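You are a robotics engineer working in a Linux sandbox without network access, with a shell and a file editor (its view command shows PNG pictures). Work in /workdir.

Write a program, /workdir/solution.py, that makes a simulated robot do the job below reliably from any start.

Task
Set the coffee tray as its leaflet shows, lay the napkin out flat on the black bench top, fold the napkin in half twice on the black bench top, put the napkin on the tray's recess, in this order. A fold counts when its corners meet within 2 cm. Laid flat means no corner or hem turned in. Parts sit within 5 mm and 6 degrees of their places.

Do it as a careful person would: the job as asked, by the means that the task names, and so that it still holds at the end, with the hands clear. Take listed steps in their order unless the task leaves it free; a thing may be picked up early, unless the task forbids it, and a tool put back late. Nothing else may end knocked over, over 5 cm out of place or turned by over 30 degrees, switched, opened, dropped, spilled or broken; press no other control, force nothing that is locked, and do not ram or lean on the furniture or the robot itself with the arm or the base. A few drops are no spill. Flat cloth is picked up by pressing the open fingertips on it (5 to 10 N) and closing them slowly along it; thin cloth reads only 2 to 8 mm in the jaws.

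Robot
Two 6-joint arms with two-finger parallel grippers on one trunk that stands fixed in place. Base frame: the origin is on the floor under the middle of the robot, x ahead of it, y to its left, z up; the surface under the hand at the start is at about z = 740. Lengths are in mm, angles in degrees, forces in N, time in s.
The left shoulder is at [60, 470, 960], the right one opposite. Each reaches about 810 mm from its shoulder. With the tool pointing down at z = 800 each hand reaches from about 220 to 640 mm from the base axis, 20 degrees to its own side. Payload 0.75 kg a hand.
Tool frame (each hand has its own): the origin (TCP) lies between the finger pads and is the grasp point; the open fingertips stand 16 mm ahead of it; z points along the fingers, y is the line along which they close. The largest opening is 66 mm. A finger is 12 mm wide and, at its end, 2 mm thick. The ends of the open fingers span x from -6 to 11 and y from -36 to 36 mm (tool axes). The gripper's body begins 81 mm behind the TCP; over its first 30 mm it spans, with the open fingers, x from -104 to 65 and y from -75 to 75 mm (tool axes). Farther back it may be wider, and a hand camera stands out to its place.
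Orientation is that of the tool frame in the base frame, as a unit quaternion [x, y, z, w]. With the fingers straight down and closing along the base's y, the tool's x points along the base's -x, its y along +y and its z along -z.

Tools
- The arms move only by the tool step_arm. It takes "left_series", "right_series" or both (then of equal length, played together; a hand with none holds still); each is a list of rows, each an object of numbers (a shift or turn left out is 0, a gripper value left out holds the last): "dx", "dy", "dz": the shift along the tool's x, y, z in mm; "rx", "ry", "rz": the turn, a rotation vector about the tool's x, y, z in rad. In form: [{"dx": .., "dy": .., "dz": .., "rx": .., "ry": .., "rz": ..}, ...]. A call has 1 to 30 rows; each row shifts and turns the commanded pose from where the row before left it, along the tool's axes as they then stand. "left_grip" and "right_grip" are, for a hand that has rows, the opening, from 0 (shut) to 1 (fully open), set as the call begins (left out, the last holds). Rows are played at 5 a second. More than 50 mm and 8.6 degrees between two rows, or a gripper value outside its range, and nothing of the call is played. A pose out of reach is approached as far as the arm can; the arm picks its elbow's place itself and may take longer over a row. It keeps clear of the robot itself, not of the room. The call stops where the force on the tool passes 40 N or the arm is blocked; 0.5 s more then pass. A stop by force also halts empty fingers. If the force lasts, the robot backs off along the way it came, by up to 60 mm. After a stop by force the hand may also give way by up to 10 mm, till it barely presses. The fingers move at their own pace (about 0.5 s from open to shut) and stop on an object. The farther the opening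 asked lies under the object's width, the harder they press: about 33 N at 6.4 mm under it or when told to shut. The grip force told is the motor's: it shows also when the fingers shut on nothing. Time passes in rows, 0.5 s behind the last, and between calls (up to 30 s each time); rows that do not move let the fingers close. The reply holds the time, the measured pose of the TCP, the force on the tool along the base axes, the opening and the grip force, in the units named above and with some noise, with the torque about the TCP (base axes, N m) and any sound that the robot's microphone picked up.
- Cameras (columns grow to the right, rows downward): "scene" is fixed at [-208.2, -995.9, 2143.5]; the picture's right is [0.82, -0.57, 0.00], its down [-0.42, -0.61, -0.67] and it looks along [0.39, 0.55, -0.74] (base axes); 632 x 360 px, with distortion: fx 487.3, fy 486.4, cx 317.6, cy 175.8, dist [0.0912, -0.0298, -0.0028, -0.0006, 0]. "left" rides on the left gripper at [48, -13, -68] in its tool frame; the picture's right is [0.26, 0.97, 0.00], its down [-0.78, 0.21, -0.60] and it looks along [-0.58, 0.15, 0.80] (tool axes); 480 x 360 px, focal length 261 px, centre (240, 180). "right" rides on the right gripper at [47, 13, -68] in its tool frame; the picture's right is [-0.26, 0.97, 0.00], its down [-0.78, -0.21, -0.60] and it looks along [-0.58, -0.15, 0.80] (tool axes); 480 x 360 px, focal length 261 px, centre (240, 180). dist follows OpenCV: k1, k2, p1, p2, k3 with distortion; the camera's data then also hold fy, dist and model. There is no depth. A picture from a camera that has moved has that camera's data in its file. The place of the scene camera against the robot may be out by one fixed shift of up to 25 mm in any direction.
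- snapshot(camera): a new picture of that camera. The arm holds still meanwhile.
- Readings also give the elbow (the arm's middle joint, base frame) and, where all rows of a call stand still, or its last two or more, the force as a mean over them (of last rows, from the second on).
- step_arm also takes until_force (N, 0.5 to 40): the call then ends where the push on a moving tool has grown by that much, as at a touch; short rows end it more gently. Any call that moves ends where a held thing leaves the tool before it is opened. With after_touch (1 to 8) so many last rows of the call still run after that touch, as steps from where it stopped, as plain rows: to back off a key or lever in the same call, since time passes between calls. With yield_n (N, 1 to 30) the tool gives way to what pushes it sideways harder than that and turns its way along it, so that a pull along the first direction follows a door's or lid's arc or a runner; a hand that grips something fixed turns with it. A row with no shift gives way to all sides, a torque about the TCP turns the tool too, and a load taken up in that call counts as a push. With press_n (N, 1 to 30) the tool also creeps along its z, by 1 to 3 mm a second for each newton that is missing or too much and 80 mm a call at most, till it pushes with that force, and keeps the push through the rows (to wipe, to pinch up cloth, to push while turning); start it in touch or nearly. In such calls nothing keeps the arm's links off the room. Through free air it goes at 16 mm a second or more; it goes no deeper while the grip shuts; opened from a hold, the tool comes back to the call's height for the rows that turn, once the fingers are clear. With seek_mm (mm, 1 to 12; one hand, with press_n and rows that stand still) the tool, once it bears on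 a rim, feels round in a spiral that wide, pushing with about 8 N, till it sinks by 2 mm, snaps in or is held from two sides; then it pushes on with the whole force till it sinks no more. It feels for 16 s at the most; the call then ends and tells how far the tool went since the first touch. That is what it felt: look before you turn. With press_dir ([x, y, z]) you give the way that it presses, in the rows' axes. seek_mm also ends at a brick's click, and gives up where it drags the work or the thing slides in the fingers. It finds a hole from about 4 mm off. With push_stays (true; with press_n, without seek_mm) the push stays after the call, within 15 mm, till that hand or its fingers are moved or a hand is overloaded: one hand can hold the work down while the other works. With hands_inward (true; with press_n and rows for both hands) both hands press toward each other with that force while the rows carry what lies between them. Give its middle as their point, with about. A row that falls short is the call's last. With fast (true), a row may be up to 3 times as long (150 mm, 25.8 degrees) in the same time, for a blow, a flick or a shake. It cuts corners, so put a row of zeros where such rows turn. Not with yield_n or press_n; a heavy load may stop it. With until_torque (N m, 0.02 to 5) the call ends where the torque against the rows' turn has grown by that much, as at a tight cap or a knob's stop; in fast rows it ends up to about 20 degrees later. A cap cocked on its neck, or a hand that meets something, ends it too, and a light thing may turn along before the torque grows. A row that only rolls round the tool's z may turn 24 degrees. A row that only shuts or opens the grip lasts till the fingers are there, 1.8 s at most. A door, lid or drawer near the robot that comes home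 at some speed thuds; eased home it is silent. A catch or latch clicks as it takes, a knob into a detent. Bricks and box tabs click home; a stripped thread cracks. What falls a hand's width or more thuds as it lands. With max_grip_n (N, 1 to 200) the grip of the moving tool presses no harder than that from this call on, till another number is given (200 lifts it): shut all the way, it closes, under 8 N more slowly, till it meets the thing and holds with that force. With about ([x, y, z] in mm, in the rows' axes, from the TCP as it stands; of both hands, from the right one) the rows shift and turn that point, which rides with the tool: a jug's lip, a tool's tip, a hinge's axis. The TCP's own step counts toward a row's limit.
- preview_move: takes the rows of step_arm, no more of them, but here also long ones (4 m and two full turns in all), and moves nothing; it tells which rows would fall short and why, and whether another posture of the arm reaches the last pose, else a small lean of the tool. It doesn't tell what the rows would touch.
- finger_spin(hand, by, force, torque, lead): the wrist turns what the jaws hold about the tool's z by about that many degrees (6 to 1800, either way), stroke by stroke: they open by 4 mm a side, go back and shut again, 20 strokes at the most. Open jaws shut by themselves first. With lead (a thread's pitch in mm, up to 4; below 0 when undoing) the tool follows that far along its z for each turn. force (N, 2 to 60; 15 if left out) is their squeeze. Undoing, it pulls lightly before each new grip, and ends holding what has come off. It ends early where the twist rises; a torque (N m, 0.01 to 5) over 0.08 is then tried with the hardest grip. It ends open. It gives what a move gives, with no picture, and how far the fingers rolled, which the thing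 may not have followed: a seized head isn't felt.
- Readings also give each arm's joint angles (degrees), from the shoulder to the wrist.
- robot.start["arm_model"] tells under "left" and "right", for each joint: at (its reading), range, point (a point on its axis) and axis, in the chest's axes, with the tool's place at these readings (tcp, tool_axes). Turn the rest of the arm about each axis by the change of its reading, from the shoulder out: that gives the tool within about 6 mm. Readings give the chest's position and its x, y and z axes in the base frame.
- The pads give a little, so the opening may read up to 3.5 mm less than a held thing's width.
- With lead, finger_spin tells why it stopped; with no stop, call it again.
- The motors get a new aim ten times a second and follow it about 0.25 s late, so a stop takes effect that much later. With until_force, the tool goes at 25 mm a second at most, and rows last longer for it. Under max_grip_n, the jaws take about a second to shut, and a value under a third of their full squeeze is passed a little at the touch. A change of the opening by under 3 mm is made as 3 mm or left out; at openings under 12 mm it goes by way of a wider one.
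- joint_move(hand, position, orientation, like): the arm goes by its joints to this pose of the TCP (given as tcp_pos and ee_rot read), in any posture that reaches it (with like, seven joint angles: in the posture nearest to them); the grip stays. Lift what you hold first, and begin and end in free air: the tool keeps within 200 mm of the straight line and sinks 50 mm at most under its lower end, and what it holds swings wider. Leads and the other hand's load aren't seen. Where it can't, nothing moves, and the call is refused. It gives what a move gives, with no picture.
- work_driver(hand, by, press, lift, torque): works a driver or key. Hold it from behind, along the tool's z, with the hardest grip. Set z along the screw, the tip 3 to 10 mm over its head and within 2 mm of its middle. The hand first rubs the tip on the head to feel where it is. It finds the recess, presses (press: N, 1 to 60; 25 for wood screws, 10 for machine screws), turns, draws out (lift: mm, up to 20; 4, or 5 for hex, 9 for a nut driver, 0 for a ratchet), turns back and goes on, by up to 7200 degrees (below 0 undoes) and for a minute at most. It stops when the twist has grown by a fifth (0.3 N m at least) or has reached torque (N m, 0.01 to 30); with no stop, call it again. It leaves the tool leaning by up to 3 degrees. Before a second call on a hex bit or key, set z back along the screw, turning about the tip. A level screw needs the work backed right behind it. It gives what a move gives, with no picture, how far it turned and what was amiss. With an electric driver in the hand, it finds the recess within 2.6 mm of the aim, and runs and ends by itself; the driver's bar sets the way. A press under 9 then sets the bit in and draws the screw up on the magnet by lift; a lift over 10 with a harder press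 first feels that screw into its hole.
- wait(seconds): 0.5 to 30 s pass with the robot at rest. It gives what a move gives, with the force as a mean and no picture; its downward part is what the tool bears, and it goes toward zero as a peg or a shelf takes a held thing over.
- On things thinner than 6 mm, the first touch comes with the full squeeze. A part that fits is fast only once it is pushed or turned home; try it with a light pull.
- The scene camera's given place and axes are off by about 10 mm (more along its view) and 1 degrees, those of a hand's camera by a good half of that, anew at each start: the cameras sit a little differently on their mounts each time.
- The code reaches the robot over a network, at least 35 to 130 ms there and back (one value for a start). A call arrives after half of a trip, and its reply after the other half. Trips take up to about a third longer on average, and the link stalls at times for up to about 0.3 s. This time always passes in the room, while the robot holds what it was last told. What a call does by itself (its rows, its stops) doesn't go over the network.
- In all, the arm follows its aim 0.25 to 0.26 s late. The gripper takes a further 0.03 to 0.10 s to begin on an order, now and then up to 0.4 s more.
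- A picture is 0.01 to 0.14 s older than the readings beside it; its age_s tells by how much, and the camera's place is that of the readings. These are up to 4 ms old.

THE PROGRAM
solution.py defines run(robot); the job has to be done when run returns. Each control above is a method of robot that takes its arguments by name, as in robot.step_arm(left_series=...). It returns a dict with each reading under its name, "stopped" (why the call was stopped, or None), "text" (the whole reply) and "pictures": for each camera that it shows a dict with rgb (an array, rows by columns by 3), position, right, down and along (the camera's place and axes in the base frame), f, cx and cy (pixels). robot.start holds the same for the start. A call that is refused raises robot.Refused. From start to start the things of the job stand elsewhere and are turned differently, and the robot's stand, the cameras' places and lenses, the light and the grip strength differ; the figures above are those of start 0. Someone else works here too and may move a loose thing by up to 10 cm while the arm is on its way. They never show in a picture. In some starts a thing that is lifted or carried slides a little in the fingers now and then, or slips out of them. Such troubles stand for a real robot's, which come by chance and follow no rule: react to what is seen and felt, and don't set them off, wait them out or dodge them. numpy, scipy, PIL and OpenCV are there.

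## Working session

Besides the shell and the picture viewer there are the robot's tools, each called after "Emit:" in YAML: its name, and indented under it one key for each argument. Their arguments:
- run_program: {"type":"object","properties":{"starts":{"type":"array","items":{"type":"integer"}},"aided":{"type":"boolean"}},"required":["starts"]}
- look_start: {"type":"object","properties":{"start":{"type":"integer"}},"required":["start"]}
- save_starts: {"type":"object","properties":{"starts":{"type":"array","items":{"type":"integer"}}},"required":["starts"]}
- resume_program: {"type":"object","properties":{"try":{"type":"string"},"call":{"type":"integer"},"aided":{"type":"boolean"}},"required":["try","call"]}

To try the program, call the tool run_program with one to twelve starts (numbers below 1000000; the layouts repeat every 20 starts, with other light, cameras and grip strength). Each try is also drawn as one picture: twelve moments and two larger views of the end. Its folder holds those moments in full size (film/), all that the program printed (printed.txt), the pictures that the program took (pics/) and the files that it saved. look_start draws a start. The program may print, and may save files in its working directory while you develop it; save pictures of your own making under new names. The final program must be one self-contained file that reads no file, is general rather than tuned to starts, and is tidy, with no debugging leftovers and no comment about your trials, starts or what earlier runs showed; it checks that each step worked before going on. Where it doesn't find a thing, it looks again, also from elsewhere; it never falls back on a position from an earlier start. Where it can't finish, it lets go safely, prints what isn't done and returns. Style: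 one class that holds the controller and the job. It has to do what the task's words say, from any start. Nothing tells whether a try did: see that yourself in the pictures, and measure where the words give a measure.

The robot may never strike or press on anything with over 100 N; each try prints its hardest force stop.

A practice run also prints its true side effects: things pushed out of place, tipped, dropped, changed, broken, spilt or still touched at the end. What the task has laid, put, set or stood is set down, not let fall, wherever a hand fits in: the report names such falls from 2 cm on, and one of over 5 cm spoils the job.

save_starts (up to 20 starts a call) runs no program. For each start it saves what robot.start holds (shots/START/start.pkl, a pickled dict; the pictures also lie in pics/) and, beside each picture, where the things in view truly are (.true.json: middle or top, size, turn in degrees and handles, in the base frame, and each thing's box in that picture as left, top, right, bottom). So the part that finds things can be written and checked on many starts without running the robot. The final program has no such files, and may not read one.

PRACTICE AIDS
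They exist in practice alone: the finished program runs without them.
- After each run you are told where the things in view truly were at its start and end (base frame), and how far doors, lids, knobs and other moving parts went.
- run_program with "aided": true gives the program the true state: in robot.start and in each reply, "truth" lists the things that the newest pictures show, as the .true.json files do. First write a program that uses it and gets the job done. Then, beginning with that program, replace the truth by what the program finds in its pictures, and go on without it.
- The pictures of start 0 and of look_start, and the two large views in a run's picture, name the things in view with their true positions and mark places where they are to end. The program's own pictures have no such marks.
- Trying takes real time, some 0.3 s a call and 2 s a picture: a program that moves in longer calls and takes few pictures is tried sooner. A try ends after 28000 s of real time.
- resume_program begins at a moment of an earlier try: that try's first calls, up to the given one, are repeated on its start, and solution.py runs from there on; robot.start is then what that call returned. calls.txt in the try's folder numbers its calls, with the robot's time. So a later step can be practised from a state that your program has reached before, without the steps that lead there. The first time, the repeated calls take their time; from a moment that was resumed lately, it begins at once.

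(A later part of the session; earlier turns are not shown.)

View /tmp/m1.png

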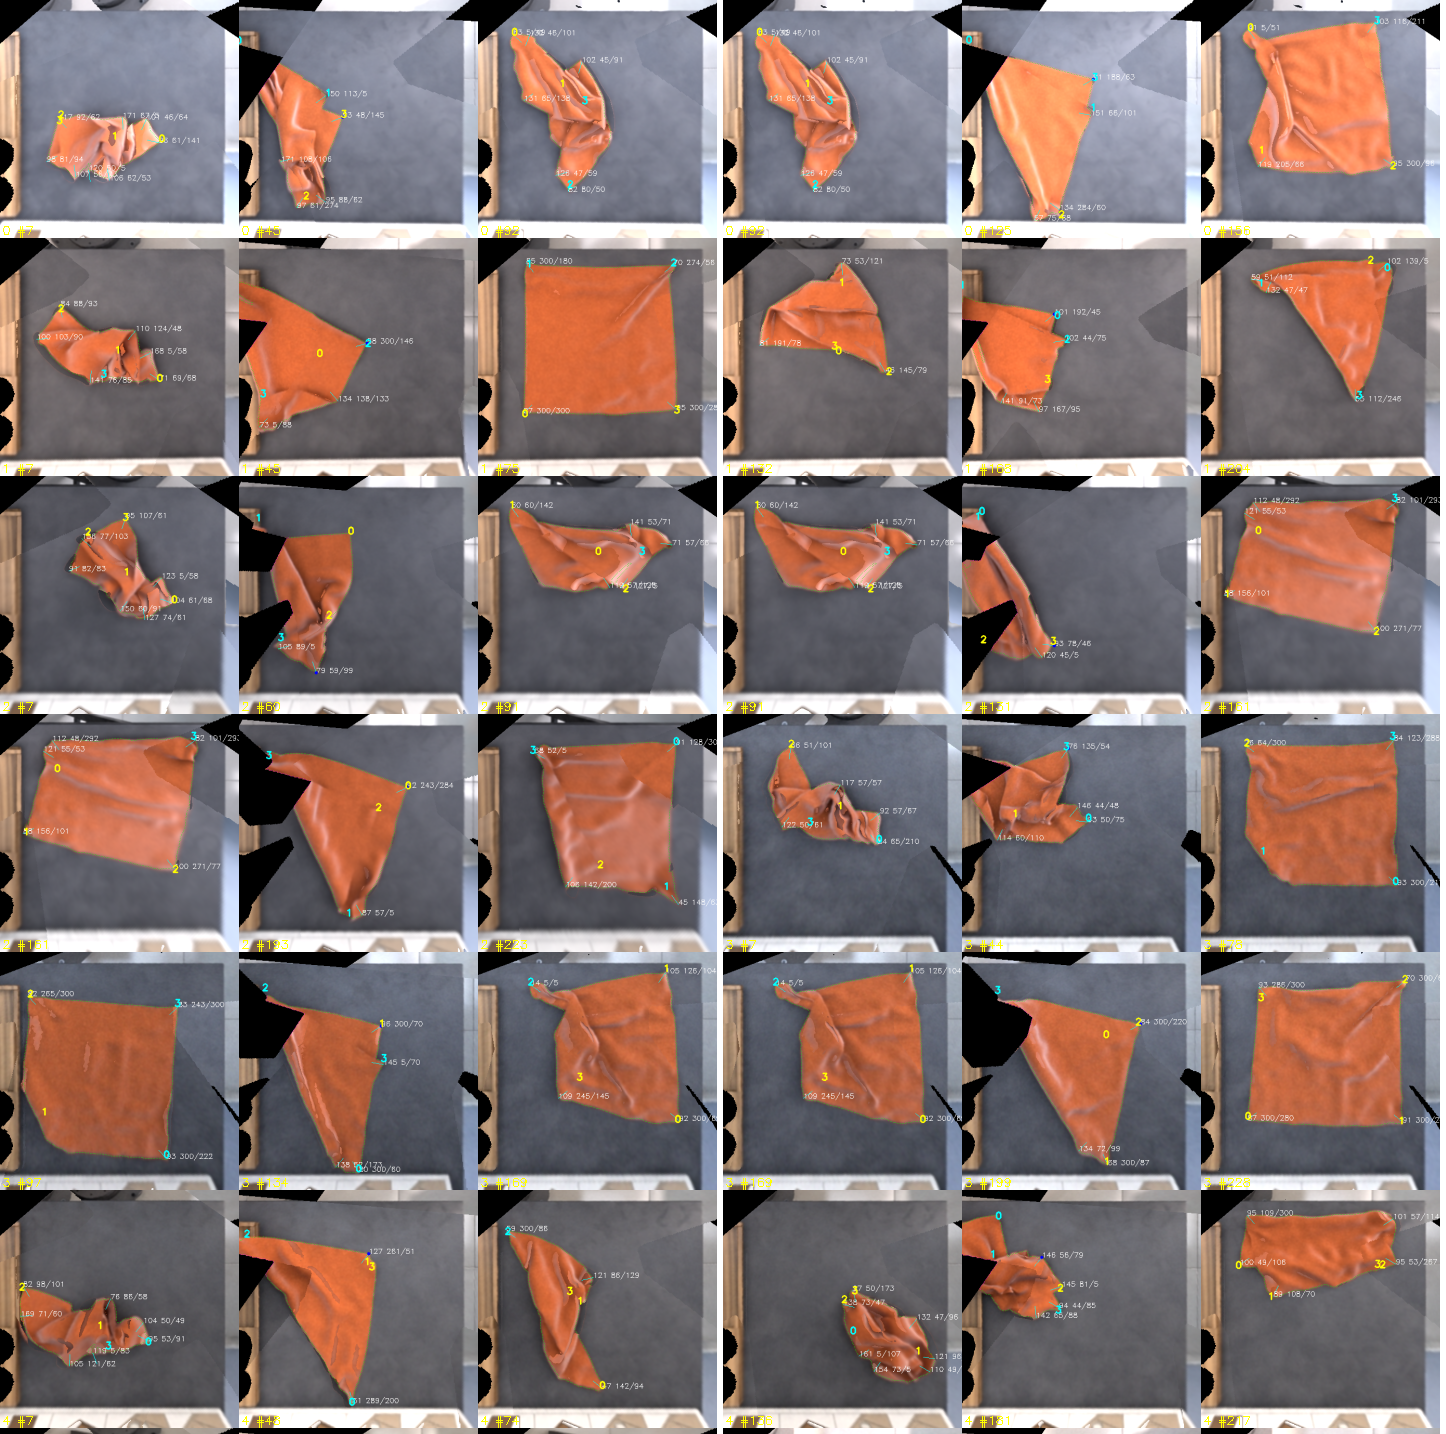

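View /tmp/m2.png

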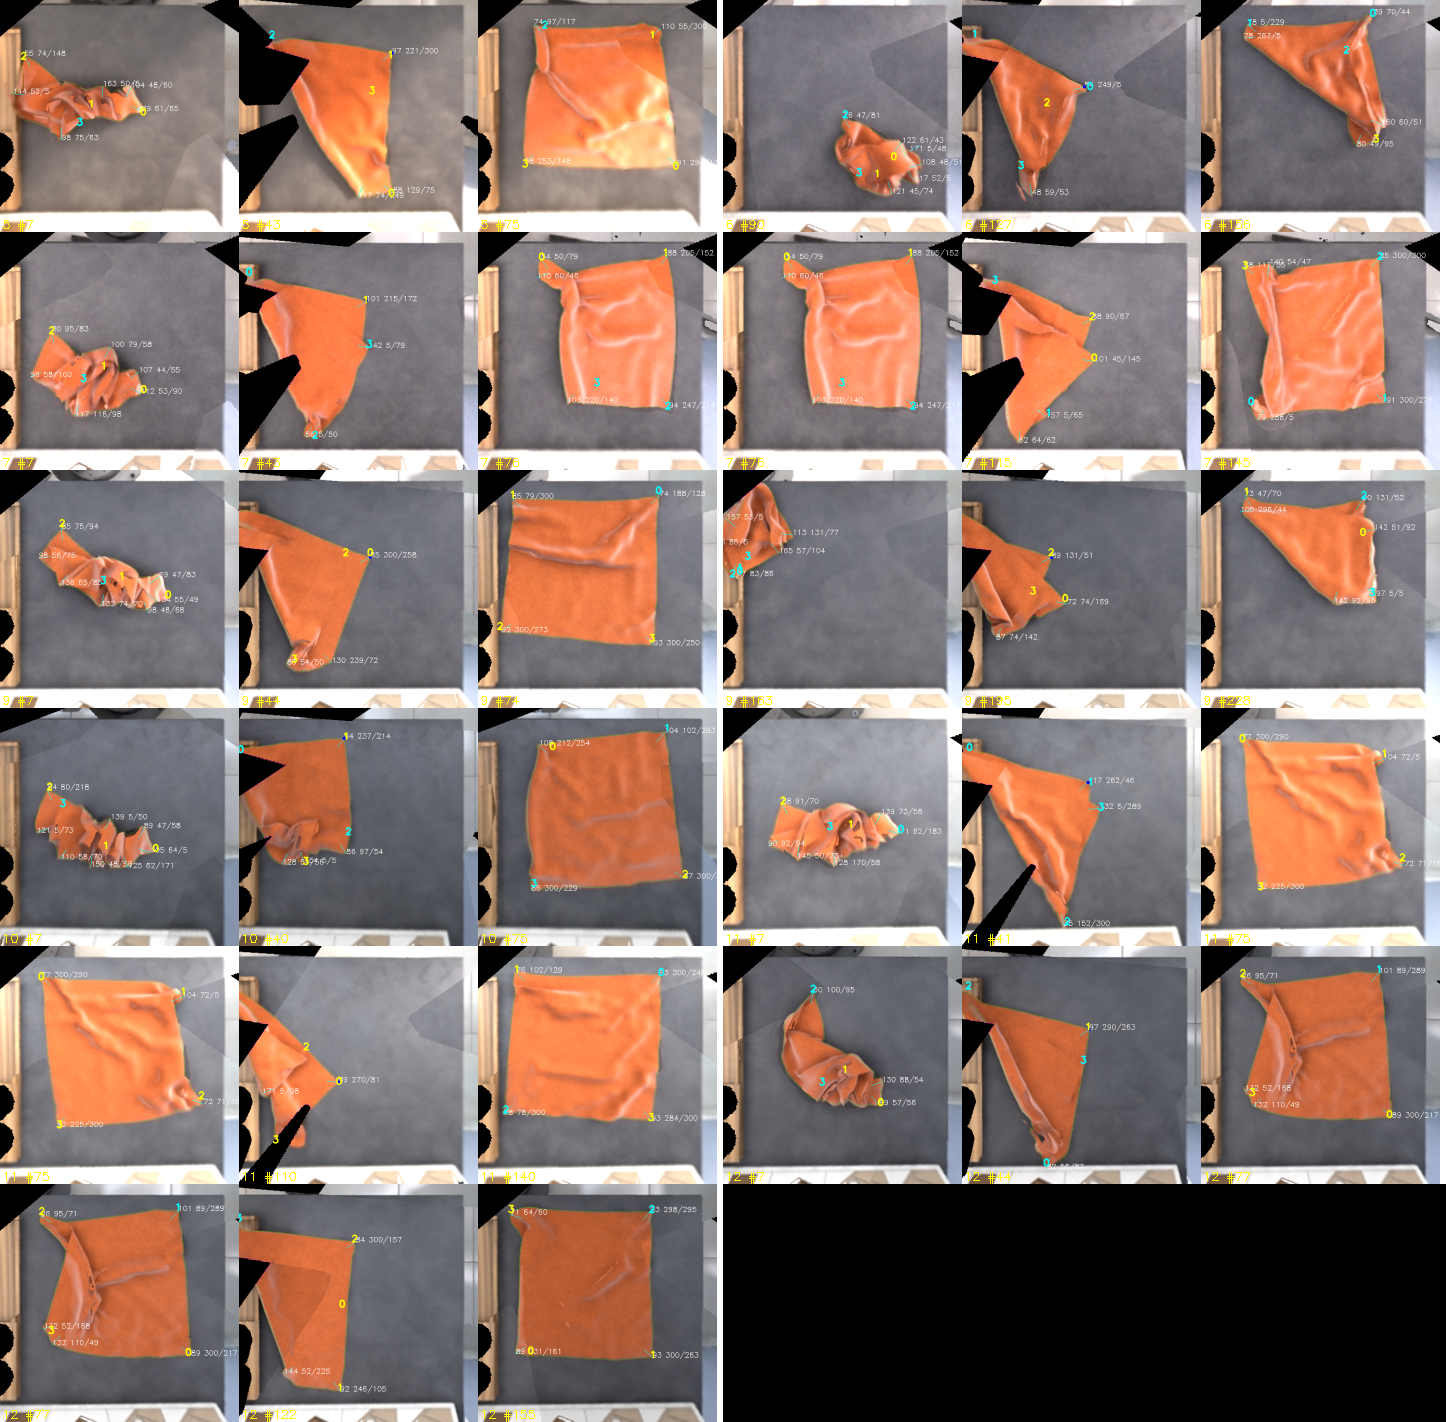

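```bash
cd /workdir; wc -l src/*.py; cat src/00_head.py src/05_helpers.py src/10_arm.py
```

```text
    79 src/00_head.py
    90 src/05_helpers.py
   241 src/10_arm.py
   113 src/20_camera.py
   236 src/30_tray.py
    73 src/40_room.py
   189 src/42_parts_see.py
   291 src/45_parts_move.py
   126 src/50_napkin.py
   193 src/60_cloth.py
   272 src/65_spread.py
   225 src/70_fold.py
    46 src/80_dev.py
     4 src/90_run.py
  2178 total
"""Sets the coffee tray, then spreads the napkin, folds it twice and lays it in the tray's recess.

Lengths are in mm and angles in degrees.  Poses are (position, rotation matrix) in the base frame.
The tray doubles as a calibration target: every picture of it refines a model of each arm's errors.
"""
import itertools
from types import SimpleNamespace as Record

import cv2
import numpy as np
from scipy import ndimage
from scipy.spatial.transform import Rotation

UP = np.array([0.0, 0.0, 1.0])
SIDE = {"left": -1, "right": 1}
OTHER = {"left": "right", "right": "left"}

# Arm: link lengths, joint limits kept a little inside the true ones, and the joints' softness.
UPPER_ARM, ELBOW_OFFSET, FOREARM, HAND = 300.0, 60.0, 300.0, 200.0
JOINT_LOW = np.array([-100.0, -60.0, 27.0, -150.0, 12.0, -168.0])
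JOINT_HIGH = np.array([100.0, 70.5, 160.0, 150.0, 120.0, 168.0])
COMPLIANCE = np.array([1.0, 0.19, 0.21, 3.0, 1.2, 3.0])  # degrees per N m
STAND_X = 256.0  # how near a low gripper's body may come to the robot's stand
FREE_FORCE = 2.0  # the upward force that friction makes a hand read on its way down

# Gripper, in the tool frame; a finger's y counts outward from half the opening.
OPENING = 66.0
GRIP = 20.0  # squeeze on the parts, N
TIP = np.array([2.5, 0.0, 16.5])
FINGER_SECTIONS = ((17.0, -2.0, 8.0, 0.0, 2.5), (-36.0, -24.0, 27.0, 4.0, 26.0), (-70.0, -22.0, 22.0, 4.0, 27.0))
BODY_BOXES = (((-23, -76, -99), (21, 76, -75)), ((15, -26, -96), (68, 26, -66)), ((-118, -23, -138), (-20, 23, -95)),
              ((-40, -32, -230), (32, 32, -95)))

# Spread of the arm errors: joint offsets, base shift, base lean, camera shift, camera turn.
ERROR_SPREAD = np.array([0.7, 0.7, 1.0, 2.5, 2.0, 2.0, 5, 5, 3, 0.35, 0.35, 5, 5, 5, 0.8, 0.8, 0.8])
ERRORS = {"left": np.arange(17), "right": np.arange(17, 34)}
TRAY_POSE = np.arange(34, 37)

# Tray, in its own frame: u points from the recess to the seats, v to the left.
BENCH_Z, RECESS_Z, PLATE_Z, RIM_Z = 740.0, 748.0, 755.0, 758.0
TRAY_HALF = np.array([172.0, 115.0])
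PLATE_U, RECESS_U = 26.0, -69.0
SEATS = {"glass": (132.5, 72.8, 21.1), "dish": (132.5, 0.0, 25.6), "pumpkin": (132.5, -72.8, 23.1),
         "pot": (61.7, 72.8, 25.4), "jug": (61.7, 0.0, 19.6), "saucer": (61.7, -72.8, 27.4)}

# The parts in the leaflet's order.
#   rim: height, then the radii of the edges seen there; bulge: half height of a rounded body; skirt: a disc's thickness
#   hue: log(R/G), log(G/B) and log brightness against the bench; patch: the radii between which that colour shows
#   grip: width, fingertips' height and pad depth of the hold; lug: reach and radius of a handle or spout
#   on: the part that carries it; foot: the height of its foot when set; yaw and period: its turn when set
PARTS = {name: Record(**{"bulge": 0.0, "skirt": 0.0, "lug": None, "on": None, "foot": RECESS_Z, "yaw": None, "period": 360.0, **spec})
         for name, spec in dict(
    glass=dict(radius=23.0, height=72.0, rim=(72.0, 21.3, 23.1), hue=(0.0, 0.0, 0.1), patch=(0, 20), grip=(45, 51, 9)),
    dish=dict(radius=24.5, height=12.0, rim=(11.5, 22.0, 24.8), hue=(0.23, 0.8, 0.4), patch=(0, 22), grip=(49, 5.5, 3)),
    candle=dict(radius=19.0, height=22.0, rim=(22.0, 19.1), hue=(0.02, 0.08, 1.1), patch=(0, 18), grip=(38, 11, 5),
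                on="dish", foot=752.0),
    pumpkin=dict(radius=25.5, height=46.0, rim=(19.0, 25.0), hue=(0.55, 0.85, 0.45), patch=(6, 22), grip=(49, 13, 6),
                 bulge=21.0, yaw=0.0, period=36.0),
    pot=dict(radius=25.0, height=38.0, rim=(38.0, 22.0, 24.8), hue=(0.42, 0.1, 0.2), patch=(22.5, 25), grip=(49, 19, 9)),
    lid=dict(radius=26.0, height=26.0, rim=(12.0, 26.0), hue=(0.15, 0.24, 0.65), patch=(0, 24), grip=(17, 16, 4),
             skirt=4.0, on="pot", foot=779.0),
    jug=dict(radius=20.5, height=52.0, rim=(52.0, 15.0, 18.3), hue=(0.02, 0.08, 1.0), patch=(15, 18), grip=(36.5, 36, 12),
             lug=(18.0, 6.0), yaw=90.0),
    saucer=dict(radius=29.0, height=16.0, rim=(16.0, 29.1), hue=(0.02, 0.08, 1.0), patch=(0, 28), grip=(57, 9, 4)),
    cup=dict(radius=26.5, height=50.0, rim=(50.0, 23.8, 26.7), hue=(-0.22, 0.14, 0.2), patch=(24, 26.5), grip=(53, 31, 9),
             lug=(35.0, 9.0), yaw=-90.0, on="saucer", foot=753.0),
).items()}

HEADINGS, TILTS = np.arange(-180.0, 180.0, 6.0), np.arange(-42.0, 52.0, 3.0)  # the holds that are tried

# The bench in the frame of the tray as first seen: where parts may stand and where the napkin has room (each as near
# right and far left corner), the wall, the two leaning leaflets (foot, end, side) and the next table's things.
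PARTS_AREA = np.array([[-215.0, -312.0], [350.0, 115.0]])
BENCH_FREE = np.array([[-205.0, 117.0], [222.0, 500.0]])
WALL_U = 378.0
LEAFLETS = ((218.0, 90.0, 1), (170.0, -308.0, -1))
CLUTTER_V, CLUTTER_Z = -335.0, 772.0

NAPKIN = 296.0  # side

def turn(axis, degrees):
    """Rotation matrix about the x, y or z axis."""
    c, s = np.cos(np.radians(degrees)), np.sin(np.radians(degrees))
    if axis == "x":
        return np.array([[1, 0, 0], [0, c, -s], [0, s, c]])
    if axis == "y":
        return np.array([[c, 0, s], [0, 1, 0], [-s, 0, c]])
    return np.array([[c, -s, 0], [s, c, 0], [0, 0, 1]])


def spin(vector):
    """Rotation matrix of a rotation vector in degrees."""
    return cv2.Rodrigues(np.radians(np.asarray(vector, float)))[0]


def spin_vector(matrix):
    return np.degrees(Rotation.from_matrix(matrix).as_rotvec())


def tool_axes(heading, tilt=0.0):
    """Tool orientation whose camera looks toward `heading`; a positive tilt leans the fingers that way."""
    return turn("z", heading) @ turn("y", 180.0 - tilt)


def wrap(degrees, period=360.0):
    return (degrees + period / 2) % period - period / 2


def bearing(vector):
    return np.degrees(np.arctan2(vector[1], vector[0]))


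def direction(degrees):
    """Level unit vector (or vectors) at the given bearing."""
    a = np.radians(degrees)
    return np.stack([np.cos(a), np.sin(a), np.zeros_like(a)], -1)


def length(vectors):
    return np.linalg.norm(vectors, axis=-1)


def unit(vectors):
    return vectors / np.maximum(length(vectors), 1e-9)[..., None]


def at_height(point, z):
    return np.array([point[0], point[1], z], float)


def at_height_all(points, z):
    return points * [1, 1, 0] + z * UP


def box_corners(low, high):
    return np.array(np.meshgrid(*zip(low, high), indexing="ij"), float).reshape(3, -1).T


def sample(image, pixels, outside=0.0):
    """Bilinear samples of an image at an array of (column, row) positions."""
    flat = np.clip(pixels, -1e4, 1e4).reshape(-1, pixels.shape[-2], 2).astype(np.float32)
    values = cv2.remap(image, flat, None, cv2.INTER_LINEAR, borderValue=(outside,) * 4)
    return values.reshape(pixels.shape[:-1] + image.shape[2:])


class CoffeeTrayJob:
    """Controller of the two arms, and the job that it does."""

    class Trouble(Exception):
        """A step that cannot be finished."""

    def __init__(self, robot):
        self.robot = robot
        self.reading, self.gap, self.command, self.mount = {}, {}, {}, {}
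        self.note(robot.start)
        for hand in SIDE:
            position, axes = self.command[hand] = self.reading[hand]
            eye, eye_axes = self.given_pose(robot.start["pictures"][hand])
            self.mount[hand] = axes.T @ (eye - position), axes.T @ eye_axes
        self.estimate = np.zeros(37)
        self.sightings = []
        self.trace = [] #DEV
        self.covariance = np.eye(34) #DEV
        self.parts, self.heading, self.twist, self.skins = {}, {}, {}, {}
        self.done = []
        self.friction = {hand: np.zeros((2, 6)) for hand in SIDE}
        self.adrift = set()
        self.caught = False

    # ---------------------------------------------------------------- kinematics

    @staticmethod
    def shoulder(hand):
        return np.array([60.0, -470.0 * SIDE[hand], 960.0])

    def forward(self, hand, q):
        """Tool pose of the ideal arm."""
        side = SIDE[hand]
        axes = turn("z", side * q[0]) @ turn("y", q[1])
        position = self.shoulder(hand) + axes @ [ELBOW_OFFSET, 0.0, UPPER_ARM]
        axes = axes @ turn("y", q[2])
        position = position + FOREARM * axes[:, 2]
        axes = axes @ turn("z", side * q[3]) @ turn("y", q[4]) @ turn("z", side * q[5])
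        return position + HAND * axes[:, 2], axes

    def inverse(self, hand, position, axes):
        """Joint angles of the ideal arm, elbow up; a pose out of reach gives the stretched arm."""
        side, upper = SIDE[hand], np.hypot(ELBOW_OFFSET, UPPER_ARM)
        wrist = position - HAND * axes[:, 2] - self.shoulder(hand)
        bend = np.arccos(np.clip((wrist @ wrist - upper ** 2 - FOREARM ** 2) / (2 * upper * FOREARM), -1, 1))
        crook = np.arctan2(ELBOW_OFFSET, UPPER_ARM)
        lean = np.arctan2(np.hypot(*wrist[:2]), wrist[2])
        lean -= np.arctan2(FOREARM * np.sin(bend), upper + FOREARM * np.cos(bend))
        swing = np.arctan2(wrist[1], wrist[0])
        m = (turn("z", np.degrees(swing)) @ turn("y", np.degrees(lean + bend))).T @ axes
        return np.degrees([side * swing, lean - crook, bend + crook, side * np.arctan2(m[1, 2], m[0, 2]),
                           np.arccos(np.clip(m[2, 2], -1, 1)), side * np.arctan2(m[2, 1], -m[2, 0])])

    def true_pose(self, hand, q, errors=None):
        """Where the tool really is when the joints read q."""
        errors = self.estimate[ERRORS[hand]] if errors is None else errors
        position, axes = self.forward(hand, q + errors[:6])
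        lean, base = spin([errors[9], errors[10], 0.0]), self.shoulder(hand)
        return base + errors[6:9] + lean @ (position - base), lean @ axes

    def joints_for(self, hand, position, axes):
        """The joint readings at which the tool really has this pose."""
        errors = self.estimate[ERRORS[hand]]
        lean, base = spin([errors[9], errors[10], 0.0]), self.shoulder(hand)
        return self.inverse(hand, base + lean.T @ (position - base - errors[6:9]), lean.T @ axes) - errors[:6]

    def reaches(self, hand, position, axes, margin=0.0):
        """Whether the joints allow this pose, with the gripper clear of the robot's stand."""
        q = self.joints_for(hand, position, axes)
        x, _, z = self.forward(hand, q)[0] - 100 * axes[:, 2]
        clear = z > 1000 or x > STAND_X - 0.45 * max(z - 857, 0)
        return bool(clear and np.all(q > JOINT_LOW + margin) and np.all(q < JOINT_HIGH - margin))

    def joints(self, hand):
        return self.inverse(hand, *self.reading[hand])

    def pose(self, hand):
        return self.true_pose(hand, self.joints(hand))

    def camera_on_tool(self, hand, errors=None):
        errors = self.estimate[ERRORS[hand]] if errors is None else errors
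        return self.mount[hand][0] + errors[11:14], spin(errors[14:17]) @ self.mount[hand][1]

    # ---------------------------------------------------------------- motion

    def note(self, reply):
        for hand in SIDE:
            axes = Rotation.from_quat(reply[hand + "_ee_rot"]).as_matrix()
            self.reading[hand] = np.array(reply[hand + "_tcp_pos"], float), axes
            self.gap[hand] = reply[hand + "_finger_gap"]
        self.reply = reply

    def dead_band(self, hand, q):
        """Middle and half width of the range in which a joint's command may lie off its angle at rest."""
        upper, fore, tool = np.sin(np.radians([q[1] + 11.3, q[1] + q[2], q[1] + q[2] + q[4]]))
        weight = 6.2 * upper + 3.6 * fore + 0.65 * tool + 0.12  # rough torque at the shoulder, N m
        low, high = self.friction[hand]
        half = np.array([0.1, 0.45 + 0.05 * weight, 0.3, 0.15, 0.2, 0.2])
        return (np.array([0.0, -0.1 - 0.15 * weight, -0.25, 0.0, 0.0, 0.0]) + (high + low) / 2,
                np.maximum(half + (high - low) / 2, 0.4 * half))

    def play(self, aims, gap=None, step=48.0, **options):
        """Sends each hand in `aims` through its commanded joint angles; tells whether no stop came."""
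        rows, poses = {hand: [] for hand in aims}, {hand: [self.command[hand]] for hand in aims}
        for postures in zip(*aims.values()):
            moves = []
            for hand, q in zip(aims, postures):
                (position, axes), (goal, goal_axes) = poses[hand][-1], self.forward(hand, q)
                moves.append((goal - position, spin_vector(axes.T @ goal_axes)))
            count = int(max(max(1, np.ceil(length(a) / step), np.ceil(length(b) / 8.4)) for a, b in moves))
            for hand, (shift, rotation) in zip(aims, moves):
                for _ in range(count):
                    position, axes = poses[hand][-1]
                    values = np.r_[axes.T @ shift, np.radians(rotation)] / count
                    rows[hand].append(dict(zip(("dx", "dy", "dz", "rx", "ry", "rz"), values.tolist())))
                    poses[hand].append((position + shift / count, axes @ spin(rotation / count)))
        if gap is not None:
            options.update({hand + "_grip": float(np.clip(gap / OPENING, 0, 1)) for hand in aims})
        for first in range(0, max(map(len, rows.values())), 30):
            series = {hand + "_series": rows[hand][first:first + 30] for hand in aims}
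            self.note(self.robot.step_arm(**series, **options))
            if self.reply["stopped"] or any("out of reach" in key for key in self.reply):
                self.command.update({hand: self.reading[hand] for hand in aims})
                self.adrift.update(aims)
                self.log("STOPPED", self.reply["stopped"], [v for k, v in self.reply.items() if "out of reach" in k]) #DEV
                return False
            self.command.update({hand: poses[hand][:first + 31][-1] for hand in aims})
        return True

    def give(self, hand, q, force):
        """Angles by which the soft joints must be led for the fingertips to exert this force."""
        poses = [self.forward(hand, q + 0.01 * e) for e in np.vstack([np.zeros(6), np.eye(6)])]
        tips = np.array([position + axes @ TIP for position, axes in poses])
        return COMPLIANCE * ((tips[1:] - tips[0]) @ force) / np.radians(0.01) / 1000

    def follow(self, paths, rest=0, **options):
        """Moves each hand through the joint angles of its path, leading each joint by its friction.

        `rest` more rows let the arm come to a stand, and the friction is learnt from where it does.
        """
        aims, ways = {hand: [] for hand in paths}, {}
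        for hand, path in paths.items():
            if hand in self.adrift and self.tip(hand)[2] > RIM_Z + 60:
                self.take_posture(hand, self.joints(hand))
            first = before = self.joints(hand)
            middle, half = self.dead_band(hand, before)
            drag = np.clip((self.inverse(hand, *self.command[hand]) - before - middle) / half, -1, 1)
            for q in path + path[-1:] * rest:
                middle, half = self.dead_band(hand, q)
                drag = np.clip(drag + (q - before) / 0.12, -1, 1)
                aims[hand].append(q + middle + half * drag)
                before = q
            ways[hand] = np.where((before - first) * drag > 1.0, np.trunc(drag), 0)
        if not self.play(aims, **options):
            return False
        for hand, way in ways.items():
            if rest and hand not in self.adrift and self.tip(hand)[2] > BENCH_Z + 10:
                short = np.clip(paths[hand][-1] - self.joints(hand), -0.6, 0.6)
                self.friction[hand] += 0.3 * short * np.array([way < 0, way > 0])
        return True

    def bear_down(self, hand, force, floor, tries=5):
        """Leads the fingertips down until they press with this force; `floor` is where they should touch."""
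        felt = self.reply[hand + "_ft_force"][2] - FREE_FORCE
        for _ in range(tries):
            q, (position, axes) = self.joints(hand), self.pose(hand)
            air = np.clip(self.tip(hand)[2] - floor, 0, 8) if felt < 2.5 else 0.0
            lead = self.joints_for(hand, position - air * UP, axes) - q + self.give(hand, q, (felt - force) * UP)
            aim = self.inverse(hand, *self.command[hand]) + lead
            if not self.play({hand: [aim, aim, aim]}):
                return False
            felt = self.reply.get(hand + "_mean force", self.reply[hand + "_ft_force"])[2] - FREE_FORCE
            if felt > force - 1.5:
                return True
        return False

    def straight(self, hand, start, goal, step):
        """Joint angles along the straight line between two tool poses."""
        rotation = spin_vector(start[1].T @ goal[1])
        count = int(max(1, np.ceil(length(goal[0] - start[0]) / step), np.ceil(length(rotation) / 7.0)))
        return [self.joints_for(hand, start[0] + (goal[0] - start[0]) * t, start[1] @ spin(rotation * t))
                for t in np.arange(1, count + 1) / count]

    def sweep(self, hand, start, goal, step=38.0):
        """Joint angles evenly spaced between two postures."""
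        ways = [self.forward(hand, start + (goal - start) * t) for t in np.linspace(0, 1, 5)]
        travel = sum(length(b[0] - a[0]) for a, b in zip(ways, ways[1:]))
        turning = sum(length(spin_vector(a[1].T @ b[1])) for a, b in zip(ways, ways[1:]))
        count = int(max(1, np.ceil(travel / step), np.ceil(turning / 7.2)))
        return [start + (goal - start) * t for t in np.arange(1, count + 1) / count]

    def line_to(self, hand, position, axes=None, step=25.0, **options):
        start = self.pose(hand)
        goal = np.asarray(position, float), start[1] if axes is None else axes
        return self.follow({hand: self.straight(hand, start, goal, step)}, **options)

    def swing_to(self, hand, position, axes, **options):
        """Takes an empty hand to a pose by its joints, arching over what stands in the way."""
        start, goal = self.joints(hand), self.joints_for(hand, np.asarray(position, float), axes)
        path = self.sweep(hand, start, goal)
        share = np.arange(1, len(path) + 1) / len(path)

        def room(q):
            pose = self.true_pose(hand, q)
            return min(self.clearance(*pose, OPENING), self.room_beside(hand, *pose))

        least = min(25.0, room(start) - 2, room(goal) - 2)
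        arches = [list(path - np.outer(np.sqrt(4 * share * (1 - share)), [0, arch, 0, 0, 0, 0])) for arch in range(0, 31, 5)]
        clear = next((arch for arch in arches if all(room(q) > least for q in arch)), None)
        if not clear: self.log("NO ARCH", hand, [round(min(map(room, arch))) for arch in arches], round(least)) #DEV
        return self.follow({hand: clear or max(arches, key=lambda arch: min(map(room, arch)))}, **options)

    def set_gap(self, hand, gap, **options):
        return self.play({hand: [self.inverse(hand, *self.command[hand])]}, gap=gap, **options)

    def take_posture(self, hand, q):
        """Commands joint angles outright, which also makes the commanded pose known after a stop."""
        position, axes = self.forward(hand, q + self.dead_band(hand, q)[0])
        try:
            self.note(self.robot.joint_move(hand=hand, position=position.tolist(), like=np.insert(q, 2, 0).tolist(),
                                            orientation=Rotation.from_matrix(axes).as_quat().tolist()))
            self.command[hand] = self.reading[hand] if self.reply["stopped"] else (position, axes)
            self.adrift.discard(hand)
            return not self.reply["stopped"]
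        except self.robot.Refused as refusal:
            self.log("REFUSED", refusal) #DEV
            return False

    def settle(self, hand, position, axes, point=np.zeros(3), within=(0.8, 1.5, 1.0), tries=6):
        """Works a point of the tool onto its place against the joints' friction.

        `within` holds the level distance, the height and the angle that may remain.
        """
        scale, boldness, step = np.repeat(within, (2, 1, 3)), np.full(6, 0.7), np.zeros(6)

        def miss(q):
            now, now_axes = self.true_pose(hand, q)
            return np.r_[now + now_axes @ point - position - axes @ point, spin_vector(now_axes @ axes.T)] / scale

        for attempt in range(tries + 1):
            q = self.joints(hand)
            left = miss(q)
            self.trace.append(left * scale) #DEV
            if max(length(left[:2]), abs(left[2]), length(left[3:])) < 1:
                return True
            slopes = np.array([miss(q + 0.01 * e) - left for e in np.eye(6)]).T / 0.01
            before, step = step, -np.linalg.solve(slopes.T @ slopes + np.diag([1, 8, 3, 1, 1, 1]), slopes.T @ left)
            boldness[step * before < -0.01] *= 0.6
            aim = self.inverse(hand, *self.command[hand])
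            middle, half = self.dead_band(hand, q)
            slack = np.maximum(half - np.sign(step) * (aim - q - middle), 0) * (np.abs(step) > 0.25 * half)
            if attempt == tries or not self.play({hand: [aim + step + boldness * np.sign(step) * slack] * 4}):
                return False

    def park(self, hand):
        position = np.array([270.0, -440.0 * SIDE[hand], 1020.0])
        for _ in range(3):
            if length(self.pose(hand)[0] - position) < 40 or self.swing_to(hand, position, tool_axes(0)):
                return
            self.line_to(hand, self.pose(hand)[0] + [0, -70 * SIDE[hand], 20])

    def use(self, hand):
        """Gives one hand the whole bench."""
        self.park(OTHER[hand])
```

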